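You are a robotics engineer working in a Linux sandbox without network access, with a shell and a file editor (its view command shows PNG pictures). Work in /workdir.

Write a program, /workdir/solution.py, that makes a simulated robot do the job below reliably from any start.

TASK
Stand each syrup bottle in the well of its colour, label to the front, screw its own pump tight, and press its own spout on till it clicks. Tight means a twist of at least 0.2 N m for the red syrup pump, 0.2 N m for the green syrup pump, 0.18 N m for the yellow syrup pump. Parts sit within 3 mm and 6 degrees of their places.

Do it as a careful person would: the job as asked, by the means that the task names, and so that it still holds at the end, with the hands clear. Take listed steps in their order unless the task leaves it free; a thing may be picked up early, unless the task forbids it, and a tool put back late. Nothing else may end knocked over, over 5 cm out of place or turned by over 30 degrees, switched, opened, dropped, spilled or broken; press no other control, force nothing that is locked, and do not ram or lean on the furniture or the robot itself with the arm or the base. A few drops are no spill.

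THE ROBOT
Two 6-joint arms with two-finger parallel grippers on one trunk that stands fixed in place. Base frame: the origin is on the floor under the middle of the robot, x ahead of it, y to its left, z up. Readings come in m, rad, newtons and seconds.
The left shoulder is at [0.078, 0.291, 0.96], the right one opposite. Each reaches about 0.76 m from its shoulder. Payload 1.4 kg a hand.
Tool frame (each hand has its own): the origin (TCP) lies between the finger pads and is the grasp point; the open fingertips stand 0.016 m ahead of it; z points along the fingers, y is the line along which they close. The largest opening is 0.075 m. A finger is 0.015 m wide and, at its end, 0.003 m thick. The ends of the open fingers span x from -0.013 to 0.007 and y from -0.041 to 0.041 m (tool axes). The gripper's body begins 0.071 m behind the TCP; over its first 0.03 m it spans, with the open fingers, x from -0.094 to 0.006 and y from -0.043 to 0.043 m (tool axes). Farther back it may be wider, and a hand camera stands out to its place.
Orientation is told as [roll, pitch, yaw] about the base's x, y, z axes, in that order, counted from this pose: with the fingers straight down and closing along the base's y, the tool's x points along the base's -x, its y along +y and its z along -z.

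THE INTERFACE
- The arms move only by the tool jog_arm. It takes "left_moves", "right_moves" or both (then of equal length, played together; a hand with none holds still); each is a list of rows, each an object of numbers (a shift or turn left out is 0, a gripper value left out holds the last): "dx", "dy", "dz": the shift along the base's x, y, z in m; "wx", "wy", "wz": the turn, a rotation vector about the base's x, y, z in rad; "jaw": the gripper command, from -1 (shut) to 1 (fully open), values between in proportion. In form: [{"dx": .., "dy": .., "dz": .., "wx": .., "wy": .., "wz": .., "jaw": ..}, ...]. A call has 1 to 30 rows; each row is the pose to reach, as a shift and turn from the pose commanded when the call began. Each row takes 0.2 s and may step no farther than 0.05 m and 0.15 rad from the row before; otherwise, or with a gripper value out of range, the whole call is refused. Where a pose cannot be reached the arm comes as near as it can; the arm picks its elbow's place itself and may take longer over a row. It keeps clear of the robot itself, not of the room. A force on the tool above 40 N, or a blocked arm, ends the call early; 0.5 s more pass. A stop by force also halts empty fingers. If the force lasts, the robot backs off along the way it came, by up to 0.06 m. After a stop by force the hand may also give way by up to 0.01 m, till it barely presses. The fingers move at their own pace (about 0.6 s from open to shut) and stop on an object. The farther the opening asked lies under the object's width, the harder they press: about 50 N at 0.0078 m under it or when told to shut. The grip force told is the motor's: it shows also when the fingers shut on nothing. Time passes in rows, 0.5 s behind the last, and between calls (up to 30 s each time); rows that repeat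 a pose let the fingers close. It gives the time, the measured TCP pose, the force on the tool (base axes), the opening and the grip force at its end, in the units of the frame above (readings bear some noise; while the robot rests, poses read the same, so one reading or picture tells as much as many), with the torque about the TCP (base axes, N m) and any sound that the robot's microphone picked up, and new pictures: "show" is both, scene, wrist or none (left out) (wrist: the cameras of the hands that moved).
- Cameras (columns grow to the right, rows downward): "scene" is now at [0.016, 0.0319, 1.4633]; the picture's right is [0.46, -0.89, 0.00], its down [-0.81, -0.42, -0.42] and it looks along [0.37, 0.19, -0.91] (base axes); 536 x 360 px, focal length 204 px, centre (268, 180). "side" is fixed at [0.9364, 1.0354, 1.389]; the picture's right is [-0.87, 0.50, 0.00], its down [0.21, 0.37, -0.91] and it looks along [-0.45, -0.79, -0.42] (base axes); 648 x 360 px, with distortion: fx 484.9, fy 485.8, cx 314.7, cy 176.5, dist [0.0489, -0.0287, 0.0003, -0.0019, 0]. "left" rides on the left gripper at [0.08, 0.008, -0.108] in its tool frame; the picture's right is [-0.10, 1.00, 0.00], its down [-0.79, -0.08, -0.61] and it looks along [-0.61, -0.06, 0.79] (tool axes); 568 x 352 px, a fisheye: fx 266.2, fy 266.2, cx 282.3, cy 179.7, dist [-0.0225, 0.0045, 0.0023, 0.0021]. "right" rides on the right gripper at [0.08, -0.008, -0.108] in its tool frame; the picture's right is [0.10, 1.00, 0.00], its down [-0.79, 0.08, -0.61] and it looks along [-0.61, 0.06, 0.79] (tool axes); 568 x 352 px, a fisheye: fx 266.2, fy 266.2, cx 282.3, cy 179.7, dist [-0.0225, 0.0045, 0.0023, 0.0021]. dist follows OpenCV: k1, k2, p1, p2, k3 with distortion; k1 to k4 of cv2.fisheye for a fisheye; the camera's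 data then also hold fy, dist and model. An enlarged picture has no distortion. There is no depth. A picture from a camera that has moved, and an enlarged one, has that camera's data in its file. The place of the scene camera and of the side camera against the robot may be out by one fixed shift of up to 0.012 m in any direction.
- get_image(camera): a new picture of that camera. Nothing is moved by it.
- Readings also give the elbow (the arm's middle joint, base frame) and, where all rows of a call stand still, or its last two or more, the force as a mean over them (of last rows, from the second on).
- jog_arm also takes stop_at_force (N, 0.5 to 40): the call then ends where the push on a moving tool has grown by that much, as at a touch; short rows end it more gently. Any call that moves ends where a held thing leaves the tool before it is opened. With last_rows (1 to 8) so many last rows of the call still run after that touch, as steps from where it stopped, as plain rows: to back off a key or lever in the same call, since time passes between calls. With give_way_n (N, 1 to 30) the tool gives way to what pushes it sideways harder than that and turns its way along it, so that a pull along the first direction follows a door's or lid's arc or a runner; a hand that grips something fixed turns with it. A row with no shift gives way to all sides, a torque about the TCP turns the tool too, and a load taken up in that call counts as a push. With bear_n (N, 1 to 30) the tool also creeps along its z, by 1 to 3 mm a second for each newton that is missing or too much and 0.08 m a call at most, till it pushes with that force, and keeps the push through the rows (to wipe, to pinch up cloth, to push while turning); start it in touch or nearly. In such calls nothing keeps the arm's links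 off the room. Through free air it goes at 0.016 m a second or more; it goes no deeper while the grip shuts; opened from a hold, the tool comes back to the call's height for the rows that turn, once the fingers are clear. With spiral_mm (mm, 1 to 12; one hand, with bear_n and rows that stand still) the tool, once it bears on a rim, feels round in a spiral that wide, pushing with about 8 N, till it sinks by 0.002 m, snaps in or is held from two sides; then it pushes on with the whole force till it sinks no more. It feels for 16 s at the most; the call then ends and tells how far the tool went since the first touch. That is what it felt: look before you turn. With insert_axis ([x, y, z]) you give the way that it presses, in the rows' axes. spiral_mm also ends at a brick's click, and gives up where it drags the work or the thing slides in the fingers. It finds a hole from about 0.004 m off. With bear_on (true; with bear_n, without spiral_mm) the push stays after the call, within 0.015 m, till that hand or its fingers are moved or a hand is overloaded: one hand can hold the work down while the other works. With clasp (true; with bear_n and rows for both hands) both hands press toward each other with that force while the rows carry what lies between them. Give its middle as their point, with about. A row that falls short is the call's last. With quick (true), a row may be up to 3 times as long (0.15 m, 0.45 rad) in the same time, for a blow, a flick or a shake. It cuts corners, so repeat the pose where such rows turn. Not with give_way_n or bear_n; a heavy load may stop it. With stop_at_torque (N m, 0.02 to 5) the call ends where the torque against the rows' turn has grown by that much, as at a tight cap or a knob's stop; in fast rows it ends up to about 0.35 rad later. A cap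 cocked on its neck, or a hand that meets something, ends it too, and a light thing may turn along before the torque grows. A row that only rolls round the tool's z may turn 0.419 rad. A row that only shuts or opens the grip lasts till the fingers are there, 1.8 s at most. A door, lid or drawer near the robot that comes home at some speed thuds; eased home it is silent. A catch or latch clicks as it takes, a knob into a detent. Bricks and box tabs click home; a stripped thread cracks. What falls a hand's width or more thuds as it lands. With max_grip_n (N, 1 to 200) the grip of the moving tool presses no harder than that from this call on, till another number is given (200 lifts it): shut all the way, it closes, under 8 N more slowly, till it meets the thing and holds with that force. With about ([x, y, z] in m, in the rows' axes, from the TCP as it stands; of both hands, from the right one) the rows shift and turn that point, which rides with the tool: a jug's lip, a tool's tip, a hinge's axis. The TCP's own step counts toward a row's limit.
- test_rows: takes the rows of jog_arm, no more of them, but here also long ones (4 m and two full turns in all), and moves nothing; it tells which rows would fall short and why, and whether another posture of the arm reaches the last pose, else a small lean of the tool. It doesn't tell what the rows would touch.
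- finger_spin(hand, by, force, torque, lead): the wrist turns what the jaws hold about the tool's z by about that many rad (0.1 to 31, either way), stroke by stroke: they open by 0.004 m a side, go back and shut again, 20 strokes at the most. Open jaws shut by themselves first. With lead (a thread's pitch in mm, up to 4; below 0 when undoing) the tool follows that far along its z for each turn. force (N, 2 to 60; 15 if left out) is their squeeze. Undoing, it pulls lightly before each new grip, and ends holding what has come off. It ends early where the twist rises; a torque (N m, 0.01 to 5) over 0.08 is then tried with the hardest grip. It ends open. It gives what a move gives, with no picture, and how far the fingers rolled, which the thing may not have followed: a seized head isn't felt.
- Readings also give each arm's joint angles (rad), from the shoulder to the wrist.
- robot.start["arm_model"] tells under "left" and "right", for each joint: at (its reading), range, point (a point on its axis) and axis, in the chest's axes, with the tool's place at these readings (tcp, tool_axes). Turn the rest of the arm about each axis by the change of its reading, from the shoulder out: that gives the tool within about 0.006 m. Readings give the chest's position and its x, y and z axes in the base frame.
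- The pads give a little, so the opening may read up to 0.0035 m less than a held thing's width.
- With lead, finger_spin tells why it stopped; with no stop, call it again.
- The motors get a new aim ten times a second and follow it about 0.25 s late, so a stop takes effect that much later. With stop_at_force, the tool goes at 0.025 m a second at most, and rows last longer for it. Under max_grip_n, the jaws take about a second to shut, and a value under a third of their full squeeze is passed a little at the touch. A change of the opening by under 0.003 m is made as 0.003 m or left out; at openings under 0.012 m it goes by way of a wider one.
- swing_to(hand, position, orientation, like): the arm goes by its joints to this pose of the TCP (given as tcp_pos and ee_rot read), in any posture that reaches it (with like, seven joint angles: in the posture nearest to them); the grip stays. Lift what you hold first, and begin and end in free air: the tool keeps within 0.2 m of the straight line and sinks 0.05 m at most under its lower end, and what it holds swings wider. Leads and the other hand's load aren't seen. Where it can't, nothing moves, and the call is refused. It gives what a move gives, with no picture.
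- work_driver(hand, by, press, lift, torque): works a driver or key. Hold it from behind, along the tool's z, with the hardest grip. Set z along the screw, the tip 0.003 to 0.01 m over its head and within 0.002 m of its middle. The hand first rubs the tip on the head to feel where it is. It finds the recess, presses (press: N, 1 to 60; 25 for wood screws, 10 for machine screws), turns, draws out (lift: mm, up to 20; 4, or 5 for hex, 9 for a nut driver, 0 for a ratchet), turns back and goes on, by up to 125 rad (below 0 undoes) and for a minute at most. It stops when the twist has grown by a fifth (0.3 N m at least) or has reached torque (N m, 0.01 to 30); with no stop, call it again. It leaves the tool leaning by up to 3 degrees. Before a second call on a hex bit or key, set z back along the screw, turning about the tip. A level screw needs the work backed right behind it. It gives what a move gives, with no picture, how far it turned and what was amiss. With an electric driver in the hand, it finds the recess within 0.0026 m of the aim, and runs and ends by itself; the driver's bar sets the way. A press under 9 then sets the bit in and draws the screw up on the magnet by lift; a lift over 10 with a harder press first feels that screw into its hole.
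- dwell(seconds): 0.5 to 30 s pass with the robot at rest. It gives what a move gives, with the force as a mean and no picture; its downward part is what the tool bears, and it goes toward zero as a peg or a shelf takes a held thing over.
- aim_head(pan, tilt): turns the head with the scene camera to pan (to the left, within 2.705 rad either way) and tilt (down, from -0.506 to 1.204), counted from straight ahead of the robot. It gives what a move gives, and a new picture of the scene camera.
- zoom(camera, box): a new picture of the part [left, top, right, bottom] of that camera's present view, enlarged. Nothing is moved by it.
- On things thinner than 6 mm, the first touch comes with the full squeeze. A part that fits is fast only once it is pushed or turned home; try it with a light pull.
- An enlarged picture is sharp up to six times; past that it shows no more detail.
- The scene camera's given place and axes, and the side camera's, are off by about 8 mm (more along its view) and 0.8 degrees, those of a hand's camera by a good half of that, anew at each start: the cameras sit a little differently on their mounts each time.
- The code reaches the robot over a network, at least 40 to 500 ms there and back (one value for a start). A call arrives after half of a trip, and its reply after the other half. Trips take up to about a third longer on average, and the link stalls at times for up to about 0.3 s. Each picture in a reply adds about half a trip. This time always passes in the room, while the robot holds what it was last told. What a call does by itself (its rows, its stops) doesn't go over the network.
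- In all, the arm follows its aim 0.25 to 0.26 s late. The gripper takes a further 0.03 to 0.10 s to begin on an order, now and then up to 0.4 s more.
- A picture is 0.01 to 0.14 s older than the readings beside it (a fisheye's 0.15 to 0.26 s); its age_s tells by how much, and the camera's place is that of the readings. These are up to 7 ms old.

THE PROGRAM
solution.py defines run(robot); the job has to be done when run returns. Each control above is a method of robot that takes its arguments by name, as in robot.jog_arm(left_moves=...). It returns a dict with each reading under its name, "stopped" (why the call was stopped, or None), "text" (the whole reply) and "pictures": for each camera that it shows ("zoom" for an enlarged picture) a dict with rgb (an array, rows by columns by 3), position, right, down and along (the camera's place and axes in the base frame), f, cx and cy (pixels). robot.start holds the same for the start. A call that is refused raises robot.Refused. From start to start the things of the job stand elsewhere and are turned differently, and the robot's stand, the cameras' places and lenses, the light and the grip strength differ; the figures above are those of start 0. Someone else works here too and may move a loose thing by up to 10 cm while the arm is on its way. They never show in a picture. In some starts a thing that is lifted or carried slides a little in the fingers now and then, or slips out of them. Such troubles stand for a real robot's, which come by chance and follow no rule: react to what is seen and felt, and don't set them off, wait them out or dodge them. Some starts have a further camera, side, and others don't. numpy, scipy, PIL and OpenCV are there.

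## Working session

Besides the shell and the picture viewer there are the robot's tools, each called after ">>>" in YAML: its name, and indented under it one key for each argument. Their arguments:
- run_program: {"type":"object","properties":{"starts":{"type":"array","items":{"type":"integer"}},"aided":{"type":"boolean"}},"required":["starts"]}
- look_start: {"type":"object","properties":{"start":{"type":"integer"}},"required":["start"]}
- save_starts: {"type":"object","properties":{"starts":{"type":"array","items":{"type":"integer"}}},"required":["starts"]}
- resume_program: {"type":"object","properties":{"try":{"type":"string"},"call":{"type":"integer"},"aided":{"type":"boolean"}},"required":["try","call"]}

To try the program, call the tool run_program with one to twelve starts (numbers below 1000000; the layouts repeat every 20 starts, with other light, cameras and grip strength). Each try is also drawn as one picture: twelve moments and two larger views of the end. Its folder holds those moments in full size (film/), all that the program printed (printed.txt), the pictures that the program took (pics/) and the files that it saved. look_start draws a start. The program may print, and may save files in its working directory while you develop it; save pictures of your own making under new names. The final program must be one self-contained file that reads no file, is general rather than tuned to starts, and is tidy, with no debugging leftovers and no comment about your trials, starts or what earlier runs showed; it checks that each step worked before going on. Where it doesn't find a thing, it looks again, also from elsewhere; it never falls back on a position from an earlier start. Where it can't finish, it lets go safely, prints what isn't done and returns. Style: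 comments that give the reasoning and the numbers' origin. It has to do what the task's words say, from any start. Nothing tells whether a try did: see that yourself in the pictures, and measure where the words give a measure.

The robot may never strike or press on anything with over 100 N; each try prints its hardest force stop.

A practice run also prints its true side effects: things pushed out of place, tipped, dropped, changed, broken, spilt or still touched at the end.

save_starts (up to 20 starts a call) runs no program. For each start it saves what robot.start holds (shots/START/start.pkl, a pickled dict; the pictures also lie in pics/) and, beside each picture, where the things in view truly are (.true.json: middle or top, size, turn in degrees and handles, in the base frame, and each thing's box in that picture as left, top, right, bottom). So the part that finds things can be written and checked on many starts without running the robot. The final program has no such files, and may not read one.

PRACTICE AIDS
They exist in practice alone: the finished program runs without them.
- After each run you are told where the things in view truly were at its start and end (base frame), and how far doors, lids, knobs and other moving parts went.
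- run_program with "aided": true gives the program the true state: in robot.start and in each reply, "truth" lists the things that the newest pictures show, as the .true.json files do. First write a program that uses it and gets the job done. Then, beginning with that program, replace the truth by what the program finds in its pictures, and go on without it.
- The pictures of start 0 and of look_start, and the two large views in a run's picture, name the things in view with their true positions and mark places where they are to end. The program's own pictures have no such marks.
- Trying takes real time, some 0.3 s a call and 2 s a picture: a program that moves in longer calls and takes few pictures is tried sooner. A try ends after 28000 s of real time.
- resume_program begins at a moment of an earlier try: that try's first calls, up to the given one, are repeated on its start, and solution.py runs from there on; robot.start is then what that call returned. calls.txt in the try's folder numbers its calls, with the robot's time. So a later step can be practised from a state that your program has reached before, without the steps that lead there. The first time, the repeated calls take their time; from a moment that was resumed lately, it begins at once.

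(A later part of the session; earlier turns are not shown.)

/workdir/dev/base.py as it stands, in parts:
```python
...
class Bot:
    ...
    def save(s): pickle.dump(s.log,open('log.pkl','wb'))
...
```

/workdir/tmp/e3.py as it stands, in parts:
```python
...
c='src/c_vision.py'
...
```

```bash
cd /workdir && sed -n 1960,2158p solution.py
```

```text
        bench = self.bench
        for arm in self.hands.arms:
            self.hands.park(arm)
        views, lost, self.lost = self.head_views(), self.lost, None
        doubted = [lost, lost.base] if lost else []
        if self.holder():
            loose = [bench.stand]       # the waiting arm hides much of the rest
        else:
            self.views = views
            if lost and lost.seat and not lost.fast:
                lost.put(None)
            loose = [thing for thing in bench.things if not thing.seat]
        last = {thing: [Rest(thing.pose, None)] for thing in loose if thing.known}
        for thing in last:
            if thing in doubted or not bench.track(views, thing):
                thing.put(None)
        for thing in loose:
            if not thing.known and not bench.seek(views, thing, last.get(thing, [])):
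                if thing is bench.rack and thing in last:
                    thing.put(last[thing][0].pose)      # once empty, it has no colour to go by
        for thing in loose:
            if not thing.known and not self.holder():
                if not (thing.kind == "bottle" and self.seek_glass(views, thing)):
                    self.look_around(thing)
        if bench.extent is None:
            spots = [spot[:2] for thing in bench.standing for spot in thing.spots]
            bench.extent = cv2.convexHull(np.float32(spots))

    def hand_views(self, middle):
        """Views of a place by the nearer hand's camera: from as far round either side as the arm
        reaches, and from straight ahead."""
        bench, hands = self.bench, self.hands
        arm = min(hands.arms, key=lambda arm: np.linalg.norm(arm.base - middle))
        for asides in (range(-100, -30, 10), range(100, 30, -10), (0,)):
            azimuths = bearing(arm, frame(middle)) + np.radians(asides)
            poses = np.array([frame(middle + 0.22 * UP - back * heading(azimuth),
                                    hand_axes(azimuth, 15 * DEG))
                              for azimuth in azimuths for back in (0.14, 0.08)])
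            for pose in poses[arm.room(poses) > LEAST_ROOM][:1]:
                hands.travel(arm, pose)
                guides = [other for other in bench.standing if not other.seat
                          and other.kind != "spout" and arm.sees(pose, other.spots) > 0.7]
                if guides:
                    hands.doubted = max(guides, key=lambda other: arm.sees(pose, other.spots))
                    with contextlib.suppress(Lost):
                        hands.first_look(arm, hands.doubted)
                view = arm.view(middle + box((-0.13, 0.13), (-0.13, 0.13), (0, 0.12)), 0)
                hands.park(arm)
                yield view

    def seek_glass(self, views, bottle):
        """Looks for a bottle that turns its label away from the head."""
        bench, bottle.plain = self.bench, True
        try:
            if bench.seek(views, bottle):
                close = list(self.hand_views(bottle.pose[:3, 3]))
                bench.find_label([central(views, bottle.middle), *close], bottle)
        finally:
            bottle.plain = False
        return bottle.known

    def look_around(self, thing):
        """Looks for a thing with the hands' cameras, beginning near the others of its kind."""
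        bench = self.bench
        kin = [other.middle for other in bench.standing
               if other.kind == thing.kind and not other.seat]
        middles = sorted((np.array([0.47, y, TABLE]) for y in (0.35, 0.1, -0.15)),
                         key=lambda spot: min([np.linalg.norm(spot - k) for k in kin], default=0))
        return any(bench.seek([view], thing) for spot in middles for view in self.hand_views(spot))

    def rests(self, part):
        """The places where a part can wait. One that has fallen may also be laid down again."""
        def turned(places, step, posture=np.eye(4)):
            return [place._replace(local=place.local @ upright((0, 0, 0), yaw * DEG) @ posture)
                    for place in places for yaw in range(0, 360, step)]

        bench, spots = self.bench, self.bench.free_spots(self.views)
        holes = [Rest(hole, bench.rack) for hole in bench.free_holes(part)]
        rests = turned(holes, 15) if part.kind == "pump" else turned(spots, 30)
        if part.lying and spots:
            lying = [rest for posture in part.lying_postures()
                     for rest in turned(spots[::len(spots) // 30 + 1], 30, posture)]
            # Lying, it takes more room than a free spot is sure to have.
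            rests += itertools.compress(lying, bench.room_for(part, lying) > 30 * MM)
        return rests

    def carry(self, part, goals, rests):
        """Takes a part, unless it is held already, and puts it in the next place on its way."""
        def plan():
            return next_leg(self.hands.arms, part, goals, rests, self.bench.columns(part))

        def deliver(rest):
            skill = {"bottle": into_well, "pump": into_hole, "spout": onto_stem}[part.kind]
            (skill if rest.seat else set_down)(self.hands, leg.arm, rest)

        leg = plan()
        if not leg.arm.load:
            origin = Rest(part.local, part.seat)
            part.failed_ways.append(leg.way)
            self.hands.pick_up(leg.arm, part, leg.grip)
            if leg.arm.slide > 11 * MM:
                deliver(origin)
                raise Setback(f"{part} has slid to the fingertips, and is put back")
            part.failed_ways.pop()
            leg = plan()
        deliver(leg.rest)

    def advance(self, part, setbacks):
        """Takes the next step with a part."""
        if self.lost or not self.holder():
            self.survey()
        for thing in [self.bench.stand] if self.holder() else [self.bench.stand, part]:
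            if not thing.known:
                raise Setback(f"{thing} is not to be seen")
        seated = part.known and part.seat is self.bench.seat_of(part)
        if seated and part.kind == "pump":
            tighten(self.hands, part)
        elif seated and part.kind == "spout":
            press_again(self.hands, part)
        elif self.holder() and setbacks % 2 == 0:
            self.carry(part, self.rests(part), [])      # to take it afresh
        else:
            self.carry(part, self.bench.goals(part), self.rests(part))

    def recover(self, setback):
        print(setback)
        self.lost = setback.thing if isinstance(setback, Lost) else None
        for arm in self.hands.arms:
            with contextlib.suppress(Setback):
                self.hands.back_off(arm)

    def put_away(self):
        """Sets down what is held: in a proper place or, failing that, under the hand."""
        for _ in range(3):
            if self.holder():
                try:
                    self.carry(self.holder().load, self.rests(self.holder().load), [])
                except Setback as setback:
                    self.recover(setback)
        if self.holder():
            arm = self.holder()
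            with contextlib.suppress(Setback):
                self.hands.park(arm)
            with contextlib.suppress(Setback):
                touch_down(self.hands, arm, postures(arm.load)[0])

    def stage(self, kind):
        """Puts all parts of one kind in place, the far ones first, so as not to reach over any."""
        setbacks = {part: 0 for part in self.bench.things
                    if part.kind == kind and (kind == "bottle" or self.bench.seat_of(part).fast)}

        def turn_of(part):
            stand = self.bench.stand
            far = 0 if not stand.known else np.linalg.norm(
                (stand.pose @ well(part.colour))[:2, 3] - (0, -0.3 if kind == "pump" else 0))
            return not any(arm.load is part for arm in self.hands.arms), setbacks[part] // 2, -far

        # Each part takes up to four steps that work.
        for _ in range(len(setbacks) * (MOST_SETBACKS + 6)):
            waiting = [part for part, count in setbacks.items()
                       if not part.fast and count < MOST_SETBACKS]
            if not waiting:
                break
            part = min(waiting, key=turn_of)
            try:
                self.advance(part, setbacks[part])
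            except (Setback, self.robot.Refused) as setback:
                setbacks[part] += 1
                self.recover(setback)
                if setbacks[part] == MOST_SETBACKS:
                    self.put_away()

    def do(self):
        for arm in self.hands.arms:
            self.hands.calibrate(arm)
            self.hands.park(arm)
        self.wide = View(self.robot.aim_head(pan=0.2, tilt=1.0)["pictures"]["scene"])
        self.survey()
        for kind in KINDS:
            self.stage(kind)

    def finish(self):
        self.put_away()
        for arm in self.hands.arms:
            with contextlib.suppress(Setback):
                self.hands.back_off(arm)
                self.hands.park(arm)
        undone = [str(part) for part in self.bench.parts.values() if not part.fast]
        print("Not in place: " + ", ".join(undone) if undone else "All three bottles are done.")


def run(robot):
    job = Job(robot)
    try:
        job.do()
    except (Setback, robot.Refused) as trouble:
        print(trouble)
    finally:
        job.finish()
```

```bash
cd /workdir && head -c 1500 runs/052_start175/calls.txt; echo; grep -n "slipped out" -B14 -A6 solution.py; grep -n -i "left the\|leaves\|slip" runs/052_start175/calls.txt | head
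```

```text
1 2.5 s jog_arm
2 4.0 s jog_arm
3 4.2 s zoom
4 6.0 s jog_arm
5 6.2 s zoom
6 9.5 s jog_arm
7 11.4 s jog_arm
8 12.9 s jog_arm
9 13.2 s zoom
10 15.0 s jog_arm
11 15.2 s zoom
12 18.5 s jog_arm
13 19.8 s aim_head
14 20.1 s zoom
15 20.4 s zoom
16 20.8 s zoom
17 44.4 s zoom
18 44.8 s zoom
19 45.1 s zoom
20 53.3 s jog_arm
21 53.6 s zoom
22 56.5 s jog_arm
23 56.7 s zoom
24 59.1 s jog_arm
25 59.4 s zoom
26 62.9 s jog_arm
27 63.1 s zoom
28 65.3 s jog_arm
29 67.2 s jog_arm
30 69.6 s jog_arm
31 69.8 s zoom
32 76.2 s jog_arm
33 76.4 s zoom
34 81.3 s jog_arm
35 81.5 s zoom
36 84.8 s jog_arm
37 85.1 s zoom
38 88.6 s jog_arm
39 88.8 s zoom
40 92.6 s jog_arm
41 92.8 s zoom
42 99.4 s jog_arm
43 101.9 s jog_arm
44 106.7 s jog_arm
45 110.4 s jog_arm
46 113.8 s jog_arm
47 114.0 s zoom
48 116.2 s jog_arm
49 118.9 s jog_arm
50 119.2 s zoom
51 119.9 s zoom
52 124.5 s jog_arm
53 124.8 s zoom
54 125.1 s zoom
55 125.5 s zoom
56 132.9 s jog_arm
57 133.2 s zoom
58 136.0 s jog_arm
59 136.2 s zoom
60 138.7 s jog_arm
61 138.9 s zoom
62 142.7 s jog_arm
63 143.0 s zoom
64 145.5 s jog_arm
65 147.2 s jog_arm
66 149.7 s jog_arm
67 149.9 s zoom
68 154.6 s jog_arm
69 154.8 s zoom
70 159.3 s jog_arm
71 164.0 s jog_arm
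72 165.5 s jog_arm
73 167.3 s jog_arm
74 169.8 s jog_arm
75 173.6 s jog_arm
76 173.8 s zoom
77 174.2 s zoom
78 174.5 s zoom
79 181.7 s jog_arm
80 181.9 s zoom
81 184.6 s jog_arm
82 184.9 s zoom
83 187.2 s jog_arm
84 187.4 s zoom
85 191.0 s jog_arm
86 191.2 s zoom
87 193.3 s jog_arm
88 195.1 s jog_arm
8
720-        """Plays these commanded poses as rows; tells whether they were cut short."""
721-        jaw = {} if opening is None else {"jaw": float(np.clip(2 * opening / WIDEST - 1, -1, 1))}
722-        for first in range(0, len(commands), 30):
723-            part = commands[first:first + 30]
724-            rows = [dict(zip(ROW, offset(self.command, pose).tolist()), **jaw) for pose in part]
725-            reply = self.robot.jog_arm(**{self.side + "_moves": rows}, **options)
726-            self.note(reply)
727-            stopped, short = reply["stopped"] or "", "out of reach" in reply["text"]
728-            # Either takes the command back to where the tool has got.
729-            self.command = self.slack if stopped or short else part[-1]
730-            if self.load and (self.opening < KINDS[self.load.kind].width / 2
731-                              or "left the tool" in stopped):
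732-                thing, self.load, self.way = self.load, None, None
733-                thing.put(None)
734:                raise Setback(f"{thing} has slipped out of the fingers")
735-            if short and not touching:
736-                raise Setback(f"{self} does not reach far enough")
737-            if stopped or short:
738-                return True
739-        return False
740-
```

```bash
cd /workdir && cat dev/fv.py; awk '$2>400 && $2<1100' runs/052_start175/calls.txt | awk '{printf "%s:%s:%s ", $1,$2,substr($4,1,4)}' | fold -w 200; ls runs/052_start175/film
```

```text
# fv.py RUN fit indices... : draws the fits
from lib import *
import sys,os
def load(run):
    f=open(glob.glob(f'/workdir/runs/{run}*/fits.pkl')[0],'rb'); F=[];P={}
    while True:
        try: x=pickle.load(f)
        except Exception: return F,P
        if x[0]=='pic': P[x[1]]=x[2]
        elif x[0]=='fit': F.append(x[1])
        else: return x
def view_of(F,P,i):
    n,name,sh,E,free,tries,f,op=F[i]; p=dict(P[n]); p['rgb']=cv2.imdecode(p['rgb'],1); v=View(p)
    v.open=cv2.imdecode(op,0) if bytes(op[1:4])==b'PNG' else np.unpackbits(op)[:v.open.size].reshape(v.open.shape)
    return v,name,[Piece(np.float64(x[0]),*x[1:]) for x in sh],E,free,tries,Fit(*(tuple(f)+(0,))[:4])
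if __name__=='__main__':
    F,P=load(sys.argv[1]); ims=[]; a=sys.argv[2:]; idx=[]
    for x in a: idx+=list(range(int(x.split('-')[0]),int(x.split('-')[-1])+1))
    for i in idx:
        if i>=len(F): break
        v,name,sh,E,free,tries,f=view_of(F,P,i)
        ims.append(draw(v,[(sh,f.pose if f.pose is not None else E)],f'{i} {name} {f.score:.2f}'))
    n=len(ims); grid(ims,min(n,3) if n<=6 else 4,1 if n<=3 else 0.8 if n<=6 else 0.62)
190:402.1:jog_ 191:402.3:zoom 192:403.3:zoom 193:406.1:jog_ 194:406.3:zoom 195:407.2:zoom 196:409.3:jog_ 197:409.5:zoom 198:410.4:zoom 199:413.0:jog_ 200:413.2:zoom 201:414.2:zoom 202:418.7:jog_ 203:4
18.9:zoom 204:419.8:zoom 205:422.6:jog_ 206:422.9:zoom 207:423.8:zoom 208:425.8:jog_ 209:426.0:zoom 210:427.0:zoom 211:429.3:jog_ 212:429.5:zoom 213:430.6:zoom 214:435.2:jog_ 215:435.4:zoom 216:436.3:
zoom 217:438.2:jog_ 218:441.0:jog_ 219:445.6:jog_ 220:445.8:zoom 221:446.1:zoom 222:446.5:zoom 223:453.2:jog_ 224:453.4:zoom 225:457.6:jog_ 226:457.8:zoom 227:458.6:zoom 228:461.1:jog_ 229:461.3:zoom 
230:462.1:zoom 231:465.6:jog_ 232:465.8:zoom 233:466.6:zoom 234:468.7:jog_ 235:470.4:jog_ 236:473.5:jog_ 237:473.8:zoom 238:474.6:zoom 239:478.1:jog_ 240:478.3:zoom 241:479.2:zoom 242:480.8:jog_ 243:4
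84.6:jog_ 244:484.8:zoom 245:485.6:zoom 246:488.1:jog_ 247:490.1:jog_ 248:491.8:jog_ 249:493.7:jog_ 250:495.6:jog_ 251:502.0:jog_ 252:503.5:jog_ 253:507.5:jog_ 254:507.7:zoom 255:508.6:zoom 256:510.8:
jog_ 257:512.7:jog_ 258:519.0:jog_ 259:520.6:jog_ 260:524.5:jog_ 261:524.7:zoom 262:525.5:zoom 263:527.8:jog_ 264:534.4:jog_ 265:535.9:jog_ 266:540.0:jog_ 267:540.2:zoom 268:541.0:zoom 269:543.2:jog_ 
270:544.9:jog_ 271:551.4:jog_ 272:553.0:jog_ 273:556.9:jog_ 274:557.1:zoom 275:558.0:zoom 276:560.2:jog_ 277:566.8:jog_ 278:568.3:jog_ 279:572.2:jog_ 280:572.5:zoom 281:573.4:zoom 282:575.6:jog_ 283:5
82.0:jog_ 284:583.5:jog_ 285:587.5:jog_ 286:587.7:zoom 287:588.5:zoom 288:590.6:jog_ 289:592.5:jog_ 290:599.1:jog_ 291:600.6:jog_ 292:604.5:jog_ 293:604.8:zoom 294:605.6:zoom 295:607.6:jog_ 296:609.4:
jog_ 297:615.7:jog_ 298:617.3:jog_ 299:621.2:jog_ 300:621.4:zoom 301:622.2:zoom 302:624.5:jog_ 303:631.0:jog_ 304:632.5:jog_ 305:636.5:jog_ 306:636.7:zoom 307:637.5:zoom 308:639.9:jog_ 309:646.2:jog_ 
310:647.8:jog_ 311:651.7:jog_ 312:651.9:zoom 313:652.7:zoom 314:654.9:jog_ 315:661.5:jog_ 316:663.0:jog_ 317:667.0:jog_ 318:667.2:zoom 319:668.0:zoom 320:670.0:jog_ 321:676.5:jog_ 322:678.0:jog_ 323:6
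82.0:jog_ 324:682.2:zoom 325:683.0:zoom 326:685.2:jog_ 327:691.6:jog_ 328:693.1:jog_ 329:697.0:jog_ 330:697.3:zoom 331:698.0:zoom 332:700.2:jog_ 333:706.1:jog_ 334:707.6:jog_ 335:709.2:jog_ 336:710.7:
jog_ 337:712.3:jog_ 338:713.8:jog_ 339:715.4:jog_ 340:716.9:jog_ 341:718.4:jog_ 342:720.0:jog_ 343:721.5:jog_ 344:723.0:jog_ 345:726.8:jog_ 346:727.0:zoom 347:727.8:zoom 348:729.9:jog_ 349:731.2:jog_ 
350:733.9:jog_ 351:738.1:jog_ 352:738.4:zoom 353:738.7:zoom 354:739.0:zoom 355:745.5:jog_ 356:745.7:zoom 357:748.6:jog_ 358:748.8:zoom 359:749.6:zoom 360:751.9:jog_ 361:752.1:zoom 362:752.9:zoom 363:7
56.3:jog_ 364:756.6:zoom 365:757.3:zoom 366:759.4:jog_ 367:761.3:jog_ 368:763.2:jog_ 369:764.8:jog_ 370:767.5:jog_ 371:770.9:jog_ 372:771.1:zoom 373:771.5:zoom 374:771.8:zoom 375:780.0:jog_ 376:780.2:
zoom 377:783.2:jog_ 378:783.4:zoom 379:784.2:zoom 380:786.5:jog_ 381:786.7:zoom 382:787.5:zoom 383:790.9:jog_ 384:791.1:zoom 385:791.9:zoom 386:794.0:jog_ 387:795.7:jog_ 388:798.0:jog_ 389:798.3:zoom 
390:801.1:jog_ 391:801.4:zoom 392:804.3:jog_ 393:804.5:zoom 394:809.0:jog_ 395:809.2:zoom 396:815.3:jog_ 397:815.5:zoom 398:816.6:zoom 399:820.9:jog_ 400:823.3:jog_ 401:825.2:jog_ 402:828.3:jog_ 403:8
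28.6:zoom 404:829.4:zoom 405:832.8:jog_ 406:833.0:zoom 407:834.0:zoom 408:836.6:jog_ 409:836.9:zoom 410:837.8:zoom 411:840.5:jog_ 412:840.8:zoom 413:841.8:zoom 414:844.3:jog_ 415:844.6:zoom 416:845.6:
zoom 417:850.1:jog_ 418:850.4:zoom 419:851.4:zoom 420:853.4:jog_ 421:856.1:jog_ 422:860.7:jog_ 423:860.9:zoom 424:861.3:zoom 425:861.8:zoom 426:869.0:jog_ 427:869.2:zoom 428:872.6:jog_ 429:872.9:zoom 
430:873.9:zoom 431:876.3:jog_ 432:876.5:zoom 433:877.5:zoom 434:881.0:jog_ 435:881.2:zoom 436:882.2:zoom 437:884.3:jog_ 438:886.0:jog_ 439:888.0:jog_ 440:889.7:jog_ 441:892.9:jog_ 442:893.1:zoom 443:8
94.1:zoom 444:897.6:jog_ 445:897.8:zoom 446:898.9:zoom 447:900.6:jog_ 448:904.3:jog_ 449:904.5:zoom 450:905.5:zoom 451:907.6:jog_ 452:909.3:jog_ 453:911.1:jog_ 454:912.8:jog_ 455:919.1:jog_ 456:920.6:
jog_ 457:924.6:jog_ 458:924.8:zoom 459:925.7:zoom 460:927.8:jog_ 461:929.5:jog_ 462:935.8:jog_ 463:937.4:jog_ 464:941.3:jog_ 465:941.6:zoom 466:942.5:zoom 467:945.0:jog_ 468:951.3:jog_ 469:952.9:jog_ 
470:956.8:jog_ 471:957.0:zoom 472:958.0:zoom 473:960.2:jog_ 474:966.7:jog_ 475:968.3:jog_ 476:972.2:jog_ 477:972.5:zoom 478:973.3:zoom 479:975.6:jog_ 480:982.2:jog_ 481:983.9:jog_ 482:987.8:jog_ 483:9
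88.1:zoom 484:989.0:zoom 485:991.2:jog_ 486:997.6:jog_ 487:998.9:jog_ 488:1002.8:jog_ 489:1003.1:zoom 490:1004.0:zoom 491:1006.0:jog_ 492:1012.5:jog_ 493:1014.1:jog_ 494:1018.0:jog_ 495:1018.3:zoom 49
6:1019.2:zoom 497:1021.2:jog_ 498:1023.2:jog_ 499:1029.7:jog_ 500:1031.3:jog_ 501:1035.2:jog_ 502:1035.4:zoom 503:1036.3:zoom 504:1038.4:jog_ 505:1044.7:jog_ 506:1046.2:jog_ 507:1050.2:jog_ 508:1050.5
:zoom 509:1051.4:zoom 510:1053.4:jog_ 511:1055.3:jog_ 512:1061.9:jog_ 513:1063.4:jog_ 514:1067.4:jog_ 515:1067.6:zoom 516:1068.5:zoom 517:1070.7:jog_ 518:1077.3:jog_ 519:1078.6:jog_ 520:1082.6:jog_ 52
1:1082.8:zoom 522:1083.7:zoom 523:1085.9:jog_ 524:1092.4:jog_ 525:1094.0:jog_ 526:1097.9:jog_ 527:1098.2:zoom 528:1099.2:zoom 00_0s.png
01_65s.png
02_114s.png
03_195s.png
04_307s.png
05_424s.png
06_652s.png
07_861s.png
08_1067s.png
09_1316s.png
10_1537s.png
11_1843s.png
```

```bash
cd /workdir && python3 - <<'E'
from PIL import Image, ImageDraw
ns=[354,365,373,374,376,385,389,391]
ims=[]
for n in ns:
    im=Image.open(f'runs/052_start175/pics/{n}_zoom.png').convert('RGB'); im.thumbnail((400,300)); c=Image.new('RGB',(400,300)); c.paste(im,(0,0)); ImageDraw.Draw(c).text((4,4),str(n),fill='yellow'); ims.append(c)
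g=Image.new('RGB',(1600,600))
for i,im in enumerate(ims): g.paste(im,(i%4*400,i//4*300))
g.save('tmp/a.png')
E
```

```text
Traceback (most recent call last):
  File "<stdin>", line 5, in <module>
FileNotFoundError: [Errno 2] No such file or directory: 'runs/052_start175/pics/354_zoom.png'
```

View /workdir/tmp/a.png

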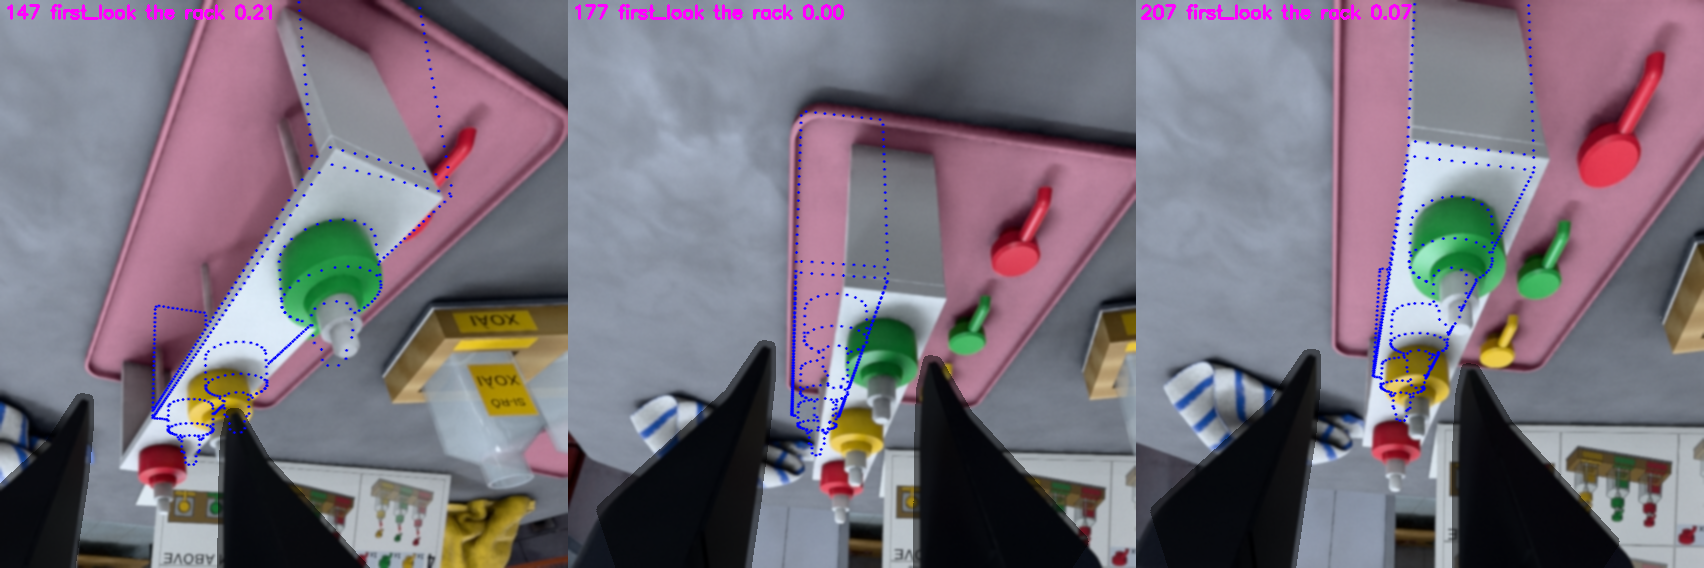

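```bash
cd /workdir && ls runs/052_start175/pics | grep png | tr '\n' ' '; df -h /workdir | tail -1
```

```text
000_left.png 000_right.png 000_scene.png 000_side.png 003_zoom.png 006_zoom.png 011_zoom.png 013_zoom.png 016_scene.png 017_zoom.png 018_zoom.png 019_zoom.png 020_zoom.png 022_zoom.png 023_zoom.png 026_zoom.png 028_zoom.png 031_zoom.png 033_zoom.png 038_zoom.png 041_zoom.png 044_zoom.png 046_zoom.png 049_zoom.png 051_zoom.png 060_zoom.png 063_zoom.png 064_zoom.png 067_zoom.png 068_zoom.png 069_zoom.png 072_zoom.png 074_zoom.png 076_zoom.png 079_zoom.png 083_zoom.png 086_zoom.png 095_zoom.png 096_zoom.png 097_zoom.png 099_zoom.png 102_zoom.png 104_zoom.png 106_zoom.png 111_zoom.png 113_zoom.png 116_zoom.png 118_zoom.png 120_zoom.png 123_zoom.png 130_zoom.png 133_zoom.png 135_zoom.png 137_zoom.png 138_zoom.png 139_zoom.png 142_zoom.png 144_zoom.png 146_zoom.png 148_zoom.png 154_zoom.png 156_zoom.png 158_zoom.png 161_zoom.png 163_zoom.png 165_zoom.png 172_zoom.png 176_zoom.png 177_zoom.png 179_zoom.png 180_zoom.png 181_zoom.png 183_zoom.png 185_zoom.png 186_zoom.png 189_zoom.png 190_zoom.png 192_zoom.png 193_zoom.png 196_zoom.png 198_zoom.png 201_zoom.png 203_zoom.png 205_zoom.png 206_zoom.png 211_zoom.png 213_zoom.png 215_zoom.png 216_zoom.png 218_zoom.png 219_zoom.png 221_zoom.png 222_zoom.png 225_zoom.png 226_zoom.png 228_zoom.png 229_zoom.png 231_zoom.png 232_zoom.png 234_zoom.png 235_zoom.png 237_zoom.png 238_zoom.png 240_zoom.png 241_zoom.png 244_zoom.png 245_zoom.png 247_zoom.png 248_zoom.png 250_zoom.png 251_zoom.png 255_zoom.png 256_zoom.png 258_zoom.png 260_zoom.png 262_zoom.png 263_zoom.png 265_zoom.png 266_zoom.png 268_zoom.png 269_zoom.png 274_zoom.png 275_zoom.png 277_zoom.png 278_zoom.png 281_zoom.png 282_zoom.png 292_zoom.png 293_zoom.png 300_zoom.png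 301_zoom.png 306_zoom.png 307_zoom.png 314_zoom.png 315_zoom.png 320_zoom.png 321_zoom.png 327_zoom.png 328_zoom.png 334_zoom.png 335_zoom.png 342_zoom.png 343_zoom.png 348_zoom.png 349_zoom.png 355_zoom.png 356_zoom.png 361_zoom.png 362_zoom.png 367_zoom.png 368_zoom.png 374_zoom.png 375_zoom.png 390_zoom.png 391_zoom.png 397_zoom.png 398_zoom.png 399_zoom.png 401_zoom.png 403_zoom.png 404_zoom.png 406_zoom.png 407_zoom.png 409_zoom.png 410_zoom.png 418_zoom.png 419_zoom.png 420_zoom.png 422_zoom.png 424_zoom.png 425_zoom.png 427_zoom.png 428_zoom.png 430_zoom.png 431_zoom.png 435_zoom.png 437_zoom.png 439_zoom.png 441_zoom.png 444_zoom.png 445_zoom.png 450_zoom.png 451_zoom.png 453_zoom.png 454_zoom.png 456_zoom.png 457_zoom.png 459_zoom.png 460_zoom.png 462_zoom.png 463_zoom.png 465_zoom.png 466_zoom.png 471_zoom.png 472_zoom.png 473_zoom.png 475_zoom.png 477_zoom.png 478_zoom.png 480_zoom.png 481_zoom.png 483_zoom.png 484_zoom.png 490_zoom.png 491_zoom.png 493_zoom.png 494_zoom.png 497_zoom.png 498_zoom.png 507_zoom.png 508_zoom.png 514_zoom.png 515_zoom.png 521_zoom.png 522_zoom.png 527_zoom.png 528_zoom.png 533_zoom.png 534_zoom.png 539_zoom.png 540_zoom.png 546_zoom.png 547_zoom.png 553_zoom.png 554_zoom.png 559_zoom.png 560_zoom.png 567_zoom.png 568_zoom.png 573_zoom.png 574_zoom.png 579_zoom.png 580_zoom.png 585_zoom.png 586_zoom.png 604_zoom.png 605_zoom.png 615_zoom.png 616_zoom.png 620_zoom.png 621_zoom.png 622_zoom.png 624_zoom.png 626_zoom.png 627_zoom.png 630_zoom.png 631_zoom.png 633_zoom.png 634_zoom.png 637_zoom.png 639_zoom.png 641_zoom.png 643_zoom.png 645_zoom.png 646_zoom.png 650_zoom.png 651_zoom.png 653_zoom.png 654_zoom.png 656_zoom.png 657_zoom.png 659_zoom.png 660_zoom.png 662_zoom.png 663_zoom.png 665_zoom.png 666_zoom.png 671_zoom.png 672_zoom.png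 673_zoom.png 675_zoom.png 677_zoom.png 678_zoom.png 680_zoom.png 681_zoom.png 683_zoom.png 684_zoom.png 687_zoom.png 688_zoom.png 690_zoom.png 691_zoom.png 694_zoom.png 695_zoom.png 701_zoom.png 702_zoom.png 709_zoom.png 710_zoom.png 715_zoom.png 716_zoom.png 722_zoom.png 723_zoom.png 729_zoom.png 730_zoom.png 737_zoom.png 738_zoom.png 743_zoom.png 744_zoom.png 750_zoom.png 751_zoom.png 757_zoom.png 758_zoom.png 764_zoom.png 765_zoom.png 770_zoom.png 771_zoom.png 777_zoom.png 778_zoom.png 784_zoom.png 785_zoom.png 803_zoom.png 804_zoom.png 816_zoom.png 817_zoom.png 824_zoom.png 825_zoom.png 826_zoom.png 828_zoom.png 830_zoom.png 832_zoom.png 834_zoom.png 840_zoom.png 843_zoom.png 845_zoom.png 846_zoom.png 849_zoom.png 851_zoom.png 853_zoom.png 856_zoom.png 862_zoom.png 863_zoom.png 865_zoom.png 866_zoom.png 867_zoom.png 869_zoom.png 871_zoom.png 873_zoom.png 875_zoom.png 882_zoom.png 885_zoom.png 887_zoom.png 888_zoom.png 890_zoom.png 891_zoom.png 893_zoom.png 894_zoom.png 896_zoom.png 897_zoom.png 900_zoom.png 901_zoom.png 907_zoom.png 908_zoom.png 910_zoom.png 911_zoom.png 912_zoom.png 914_zoom.png 916_zoom.png 918_zoom.png 920_zoom.png 927_zoom.png 929_zoom.png 931_zoom.png 932_zoom.png 935_zoom.png 936_zoom.png 938_zoom.png 939_zoom.png 941_zoom.png 942_zoom.png 945_zoom.png 946_zoom.png 951_zoom.png 952_zoom.png /dev/vda        252G   32G   50G  40% /
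```

```bash
cd /workdir && python3 - <<'E'
from PIL import Image, ImageDraw
ns=[399,407,410,418,419,420,422,425,431,435,437,439]
ims=[]
for n in ns:
    im=Image.open(f'runs/052_start175/pics/{n}_zoom.png').convert('RGB'); im.thumbnail((400,300)); c=Image.new('RGB',(400,300)); c.paste(im,(0,0)); ImageDraw.Draw(c).text((4,4),str(n),fill='yellow'); ims.append(c)
g=Image.new('RGB',(1600,900))
for i,im in enumerate(ims): g.paste(im,(i%4*400,i//4*300))
g.save('tmp/b.png')
E
```

```text
(no output)
```

View /workdir/tmp/b.png

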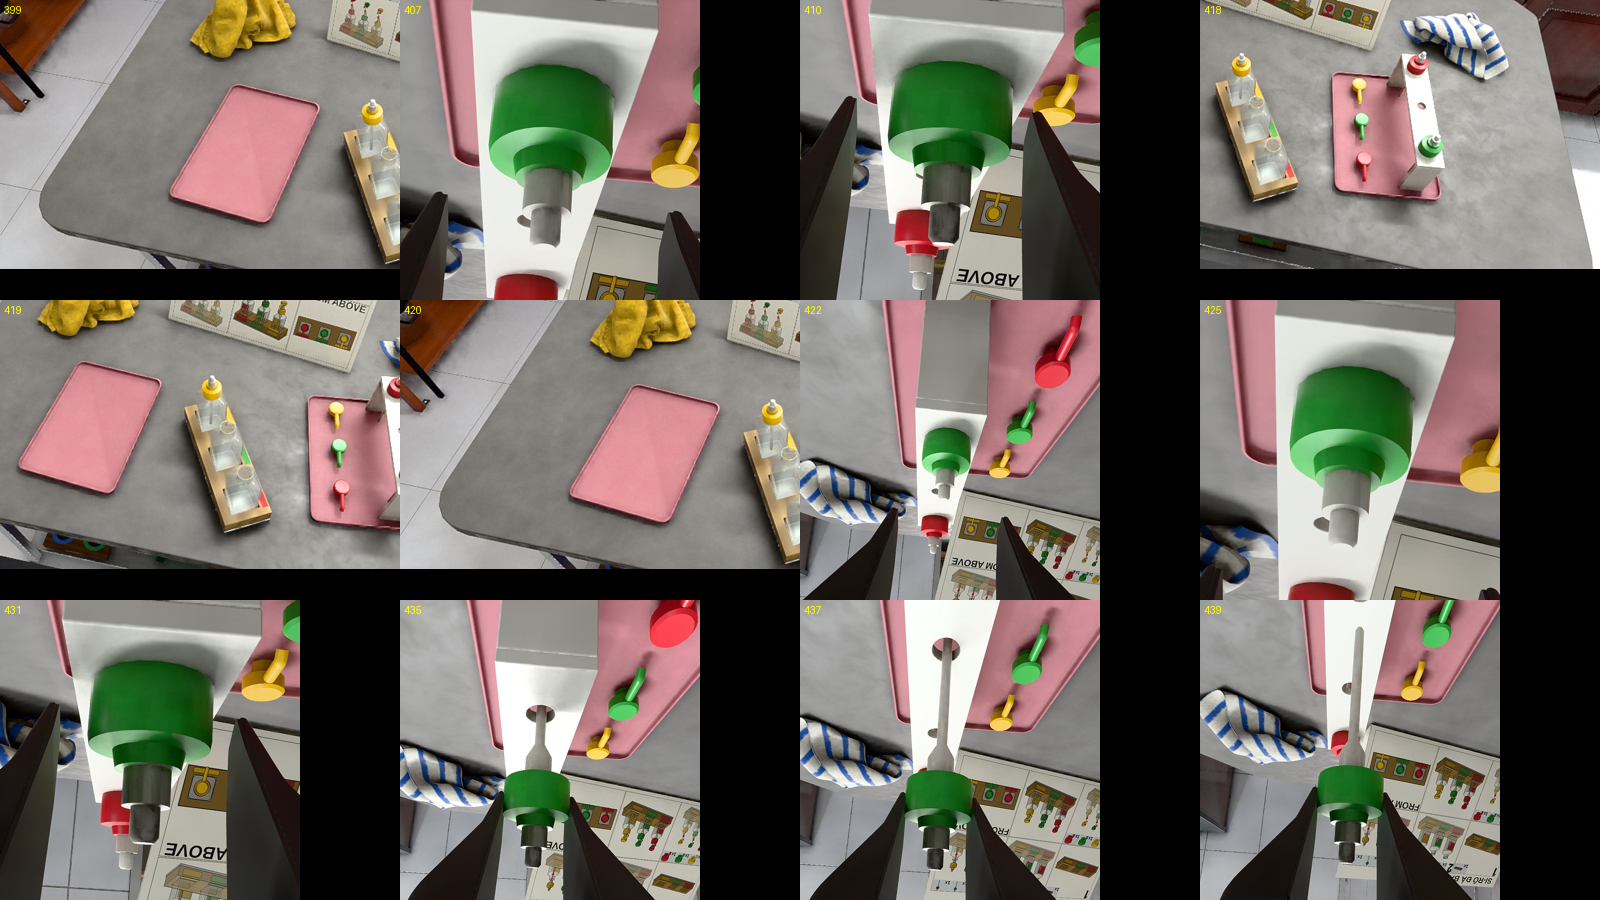

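```bash
cd /workdir && sed -n 1640,1960p solution.py
```

```text
        # The pads centre the thing and square it to themselves.
        pads = KINDS[thing.kind].pads * UP
        hold = frame(carry(hold, pads) * [1, 0, 1],
                     swing(hold[:3, 2], hold[:3, 2] * [1, 0, 1]) @ hold[:3, :3]) @ frame(-pads)
        arm.load, arm.hold, arm.load_seen, arm.heard = thing, hold, True, ""
        thing.local, thing.handled = None, True

    def pick_up(self, arm, thing, grip):
        self.take(arm, thing, grip)
        arm.way = way_out(arm, arm.load_pose, arm.load_pose[:3, 3])
        self.lift(arm)
        self.picture(arm, [], 18 * MM)

    def let_go(self, arm, pose, seat=None):
        arm.load.put(pose, seat)
        arm.at, arm.load, arm.way = arm.load, None, None
        self.back_off(arm)


# ---------------------------------------------------------------- putting things in their places

# The pumps need 0.2 N m, the joints' friction may add 0.15 to the reading, and at about 0.9
# the stand begins to turn on the table.
TWIST = 0.55
CLICK = "snap"      # as the microphone names it


def touch_down(hands, arm, pose):
    """Lowers the load until it touches the top on which it would have this pose, and lets go."""
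    def lowest(pose):
        return carry(pose, arm.load.points)[:, 2].min()

    # Friction in the joints may feign one touch, but not two at the same height.
    for _ in range(6):
        before = lowest(arm.load_pose)
        if not arm.shift((lowest(pose) - 30 * MM - before) * UP, 1.5 * MM, stop_at_force=6):
            break
        if before - lowest(arm.load_pose) < 1.5 * MM:
            resting = level(arm.load_pose, pose)
            return hands.let_go(arm, raised(resting, lowest(pose) - lowest(resting)))
    raise Setback(f"{arm.load} finds nothing to rest on")


def set_down(hands, arm, rest):
    """Puts the load on the table or a tray."""
    stand = hands.bench.stand
    hover = raised(rest.pose, 40 * MM) @ inverse(arm.hold)
    hands.travel(arm, backed(hover, LOOK_BACK / 2))
    if stand.known and hands.doubted is not stand and arm.sees(arm.pose, stand.spots) > 0.4:
        hands.first_look(arm, stand)
    else:
        hands.picture(arm, [], 18 * MM)
    hands.travel(arm, raised(rest.pose, 25 * MM) @ inverse(arm.hold), 10 * MM)
    touch_down(hands, arm, rest.pose)


def into_well(hands, arm, rest):
    """Lowers a bottle into its well, one corner first.

    The well leaves less than 1 mm of play, which the arm can't hit. A leaning bottle's lowest
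    corner goes in with room to spare; it is drawn into the well's corner, and there set upright.
    """
    bottle, stand = arm.load, rest.seat

    def hand(corner, lean, inset, depth):
        """The lowest corner lies `inset` mm inside the well's and `depth` mm under its rim."""
        foot = corner * BOTTLE_WIDTH / 2
        leaning = turn(lean * DEG * unit(np.cross(UP, corner)))
        spot = foot - corner * inset * MM + (WELL_DEPTH - depth * MM) * UP
        return rest.pose @ frame(spot, leaning) @ frame(-foot) @ inverse(arm.hold)

    def ease(corner):
        poses = np.array([hand(corner, 13, -3, 6), hand(corner, 13, 15, -28)])
        gap = gaps(hands.bench.columns(), poses, hand_balls(arm.opening)).min()
        # A corner on the arm's side needs the least reach.
        return (min(arm.room(poses).min() / (10 * DEG), gap / (10 * MM), 1)
                - 0.1 * corner @ heading(azimuth_of(inverse(arm.hold))))

    corners = sorted(box((-1, 1), (-1, 1), (0,)), key=ease, reverse=True)
    corners = corners[:1] + [corner for corner in corners[1:] if ease(corner) > 0.3]
    hands.draw_near(arm, stand, hand(corners[0], 13, 15, -28), raised(rest.pose, WELL_DEPTH)[:3, 3])
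    for corner in (corners * 3)[:3]:
        for station in ((13, 15, -22), (13, 15, -10), (13, 8.5, -3)):
            arm.move([hand(corner, *station)], 3 * MM, stop_at_force=12)
            hands.look(arm, stand)
        bottle.seat = stand
        # At 13 degrees, the two corners beside the lowest are in from a depth of 8 mm on. The
        # aim lies 11 mm beyond the well's corner, as the wrist's play takes up to 7 mm of that.
        for stages in ([(13, 3.5, 2), (13, -11, 6)], [(13, -11, 14)], [(6, -11, 19)],
                       [(1, -6, 24)], [(0, 0, 33)]):
            poses = [hand(corner, *stage) for stage in stages]
            if arm.move(poses, 1.5 * MM, touching=True, stop_at_force=12):
                break
        hands.look(arm, stand)
        distance, angle = apart(arm.load_pose, rest.pose)
        if distance < 8 * MM and angle < 8 * DEG:
            break
        hands.lift(arm)
    else:
        raise Setback(f"{bottle} has caught on its well")
    hands.let_go(arm, rest.pose, stand)
    hands.inspect(arm, bottle)
    if apart(bottle.pose, rest.pose)[0] > 3 * MM:
        raise Setback(f"{bottle} does not stand on the floor of its well")
    bottle.put(rest.pose, stand)
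    bottle.fast = True


def into_hole(hands, arm, rest):
    """Threads a pump's tube into a bottle or the rack, and lets the collar come to rest."""
    pump, seat = arm.load, rest.seat
    mouth = BOTTLE_HEIGHT - PUMP_LOOSE if seat.kind == "bottle" else 0
    spot = raised(rest.pose, mouth)[:3, 3]
    way = way_out(arm, rest.pose, spot)

    def hand(height):
        return way(height) @ inverse(arm.hold)

    def miss():
        return rest.pose[:3, 3] - arm.load_pose[:3, 3]

    hands.draw_near(arm, seat, hand(mouth + TUBE_LENGTH + 22 * MM), spot)
    arm.move([hand(mouth + TUBE_LENGTH + 8 * MM)], 3 * MM)
    if arm.sees(arm.pose, spot[None]):
        hands.look(arm, seat)
    arm.settle(hand(mouth + TUBE_LENGTH + 8 * MM), 2.5 * MM)
    pump.seat, arm.way = seat, way
    # The pump's thick body enters from 30 mm on.
    for heights, look in (((85, 65), hands.glance), ((50, 35), hands.glance), ((20,), hands.look)):
        if arm.move([hand(height * MM) for height in heights], 5 * MM, stop_at_force=8):
            raise Setback(f"{pump} has met something on its way into {seat}")
        look(arm, seat)
    # The collar goes over the neck from 6 mm on, if it is within 2 mm of the middle. Hardly lower,
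    # it may catch the thread and would lift the bottle, so in doubt it is left where it is.
    for attempt in range(3):
        if attempt:
            arm.move([hand(18 * MM)], 3 * MM)
            hands.glance(arm, seat)
        for height in (13 * MM, 8.5 * MM):
            arm.shift(way(height)[:3, 3] - arm.load_pose[:3, 3], 2 * MM)
            hands.glance(arm, seat)
        arm.shift(0.5 * miss() * [1, 1, 0] - 13 * MM * UP, 1 * MM, stop_at_force=8)
        hands.glance(arm, seat)
        if -miss()[2] < 3.5 * MM:
            break
    if -miss()[2] > 10 * MM:
        raise Setback(f"{pump} has caught on {seat}")
    hands.let_go(arm, rest.pose, seat)


def tighten(hands, pump):
    """Screws a pump down stroke by stroke, until it is low enough and bears the twist."""
    arm, tilt, first, last = best_stroke(hands.arms, pump, hands.bench.columns(pump))
    stations, drifts = np.linspace(last, first, 3), np.zeros((3, 6))

    def hand(azimuth, down=0.0):
        drift = np.array([np.interp(azimuth, stations, values) for values in drifts.T])
        return nudged(frame(pump.pose[:3, 3] - down * UP) @ grip_on("pump", azimuth, tilt), drift)

    def now():
        return first + wrap(azimuth_of(arm.pose) - first)

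    def sweep(end, step, down=0.0, touching=True, **options):
        azimuths = np.linspace(now(), end, int(abs(end - now()) / step) + 2)[1:]
        return arm.move([hand(azimuth, down) for azimuth in azimuths], 25 * MM, touching, **options)

    def regrip():
        arm.grip(COLLAR_WIDTH + GAP)
        sweep(first, 7 * DEG, touching=False)
        hands.inspect(arm, pump)
        arm.settle(hand(first), 1.5 * MM)

    def twist_home():
        """Each 1.5 degrees past the thread's end wind the soft wrist up by about 0.18 N m."""
        for azimuth in np.arange(now(), last - 3 * DEG, -1.5 * DEG)[1:12]:
            arm.move([hand(azimuth, 1.5 * MM)], touching=True)
            if arm.torque[2] > TWIST:
                return True
        return False

    hands.approach(arm, pump, inverse(pump.pose) @ hand(first))
    # The arm's error drifts by up to 10 mm along a stroke, which would lift the bottle. A stroke
    # with open fingers measures that. Only the turn about the pump is left as it comes.
    needs = np.zeros((2, 6))
    for k in (1, 0):
        sweep(stations[k], 5 * DEG)
        hands.look(arm, pump)
        needs[k] = offset(arm.pose, arm.command)
    regrip()
    drifts[:2, :5] = (needs - (arm.lag - arm.error))[:, :5]
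    # The thread takes three turns, and up to one more to catch.
    for stroke in range(int(5 * 2 * np.pi / (first - last))):
        hands.clasp(arm, pump)
        # A light push keeps the collar on the thread, which sinks by 0.7 mm a stroke at most.
        bears = sweep(last, 3.2 * DEG, 1.5 * MM, stop_at_torque=0.25) and twist_home()
        regrip()
        if bears and pump.local[2, 3] < PUMP_TIGHT + 2 * MM:
            pump.local[:3, 3], pump.fast = PUMP_TIGHT * UP, True
            return hands.back_off(arm)
        if bears:
            # Stiff while still high, it is cross-threaded: turned back, it can catch anew.
            for _ in range(stroke + 2):
                sweep(last, 7 * DEG)
                hands.clasp(arm, pump)
                sweep(first, 3.2 * DEG)
                regrip()
            raise Setback(f"{pump} has jammed on its thread")
    raise Setback(f"{pump} does not come tight")


def onto_stem(hands, arm, rest):
    """Sets a spout on its stem and presses it home. It finds the stem from 1.5 mm off at most."""
    spout, pump = arm.load, rest.seat

    def hand(height):
        return raised(rest.pose, height) @ inverse(arm.hold)

    def lower(height, pace):
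        arm.shift(raised(rest.pose, height)[:3, 3] - arm.load_pose[:3, 3], pace)

    def miss():
        return offset(rest.pose, arm.load_pose)

    def found():
        hands.glance(arm, pump)
        return miss()[2] < 4 * MM or CLICK in arm.heard

    hands.draw_near(arm, pump, hand(40 * MM), rest.pose[:3, 3])
    spout.seat = pump
    for _ in range(6):
        arm.move([hand(28 * MM)], 3 * MM)
        hands.look(arm, pump)
        # The stem's tip stands 9.7 mm over the spout's place.
        for height in (19 * MM, 12.5 * MM):
            lower(height, 2 * MM)
            hands.look(arm, pump)
        if np.linalg.norm(miss()[3:]) > 3 * DEG:
            continue
        lower(5 * MM, 1 * MM)
        arm.push(arm.command, 8)
        if found():
            break
        # Perched on the tip, it may yet slip on and click, and would then lift the bottle. So the
        # push is taken off before a last look.
        pushing = arm.command
        arm.push(arm.slack, 0)
        if found():
            arm.follow([pushing], 1.5 * MM, touching=True)
            break
    else:
        raise Setback(f"{spout} does not find its stem")
    press_home(hands, arm, rest)


def press_home(hands, arm, rest):
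    """Presses a spout, which sits about 1 mm high on its stem, until it clicks."""
    spout, stem = arm.load, rest.pose[:3, 3]
    # Up to the click it turns freely on the stem; after that it would turn the pump along.
    for _ in range(3):
        skew = yaw_of(rest.pose @ inverse(arm.load_pose))
        if abs(skew) > 3 * DEG and CLICK not in arm.heard:
            by = offset(arm.pose, upright(stem, skew) @ frame(-stem) @ arm.pose)
            arm.follow([nudged(arm.command, by)], 3 * MM, touching=True, stop_at_torque=0.25)
            hands.glance(arm, rest.seat)
    # If it is cocked between the pads, a push rights it there and so binds it on the stem.
    slack, cocked = arm.slack, abs(arm.hold[1, 2]) > np.sin(4 * DEG)
    for force in range(10, 35, 4):
        if cocked or CLICK in arm.heard or arm.force[2] > 33:
            break
        arm.push(slack, force)
    # Without some push left, the hand would spring back and lift the bottle by the spout.
    arm.push(slack, 4)
    hands.let_go(arm, rest.pose, rest.seat)
    spout.fast = CLICK in arm.heard
    hands.inspect(arm, spout)
    if not spout.fast:
        raise Setback(f"{spout} is on its stem, but has not clicked")
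    distance, angle = apart(spout.pose, rest.pose)
    if distance > 3 * MM or angle > 6 * DEG:
        print(f"{spout} has clicked, but seems {distance / MM:.0f} mm and "
              f"{angle / DEG:.0f} degrees off")


def press_again(hands, spout):
    """Takes a spout that is on its stem afresh, squarely, and presses it without lifting it."""
    bench = hands.bench
    leg = next_leg(hands.arms, spout, bench.goals(spout), [], bench.columns(spout))
    hands.take(leg.arm, spout, grip_on("spout", *np.radians(leg.way[1])))
    hands.glance(leg.arm, spout.seat)
    press_home(hands, leg.arm, leg.rest)


# ---------------------------------------------------------------- the job

MOST_SETBACKS = 8       # for one part


class Job:
    def __init__(self, robot):
        self.robot, self.bench = robot, Bench()
        self.hands = Hands(robot, self.bench)
        self.wide = None        # the head's whole view
        self.views = None       # its enlargements, as last taken with both hands empty
        self.lost = None

    def holder(self):
        return next((arm for arm in self.hands.arms if arm.load), None)

    def head_views(self):
        """Three overlapping enlargements of the work area."""
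        views = []
        for y in np.linspace(*WORK_AREA[:, 1], 5)[1:4]:
            third = box(WORK_AREA[:, 0], (y - 0.16, y + 0.16), (TABLE, TABLE + 0.14))
            corners = self.wide.pixels(third)
            views.append(enlarged(self.robot, "scene", np.maximum(corners.min(0), 0),
                                  np.minimum(corners.max(0), self.wide.size))[0])
        return views

    def survey(self):
        """Finds every loose thing anew, as someone may have moved it."""
        bench = self.bench
```

```bash
cd /workdir && grep -n -i -E "open\(|pickle|truth|debug|start [0-9]|trial|earlier run|TODO|print\(" solution.py; awk 'length>100' solution.py | wc -l; python3 -m pyflakes solution.py 2>&1 | head; cmp solution.py runs/052_start175/solution.py && echo same; for r in runs/052_*; do echo $r $(wc -l < $r/printed.txt) ; done
```

```text
1919:        print(f"{spout} has clicked, but seems {distance / MM:.0f} mm and "
2085:        print(setback)
2148:        print("Not in place: " + ", ".join(undone) if undone else "All three bottles are done.")
2156:        print(trouble)
0
python3.13: No module named pyflakes
same
runs/052_start166 1
runs/052_start172 1
runs/052_start173 1
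runs/052_start174 3
runs/052_start175 2
runs/052_start176 2
runs/052_start177 1
runs/052_start178 1
runs/052_start179 6
runs/052_start180 5
runs/052_start181 2
runs/052_start182 1
```

```bash
cd /workdir && python3 - <<'E'
from PIL import Image, ImageDraw
import glob
ims=[]
for r in sorted(glob.glob('runs/052_*')):
    f=sorted(glob.glob(r+'/film/*.png'))[-1]
    im=Image.open(f).convert('RGB'); w,h=im.size
    im=im.crop((int(w*.12),int(h*.1),int(w*.92),int(h*.9))).resize((480,322),Image.LANCZOS)
    ImageDraw.Draw(im).text((4,4),r[-8:],fill='yellow'); ims.append(im)
g=Image.new('RGB',(1920,966))
for i,im in enumerate(ims): g.paste(im,(i%4*480,i//4*322))
g.save('tmp/c.png')
E
```

```text
(no output)
```

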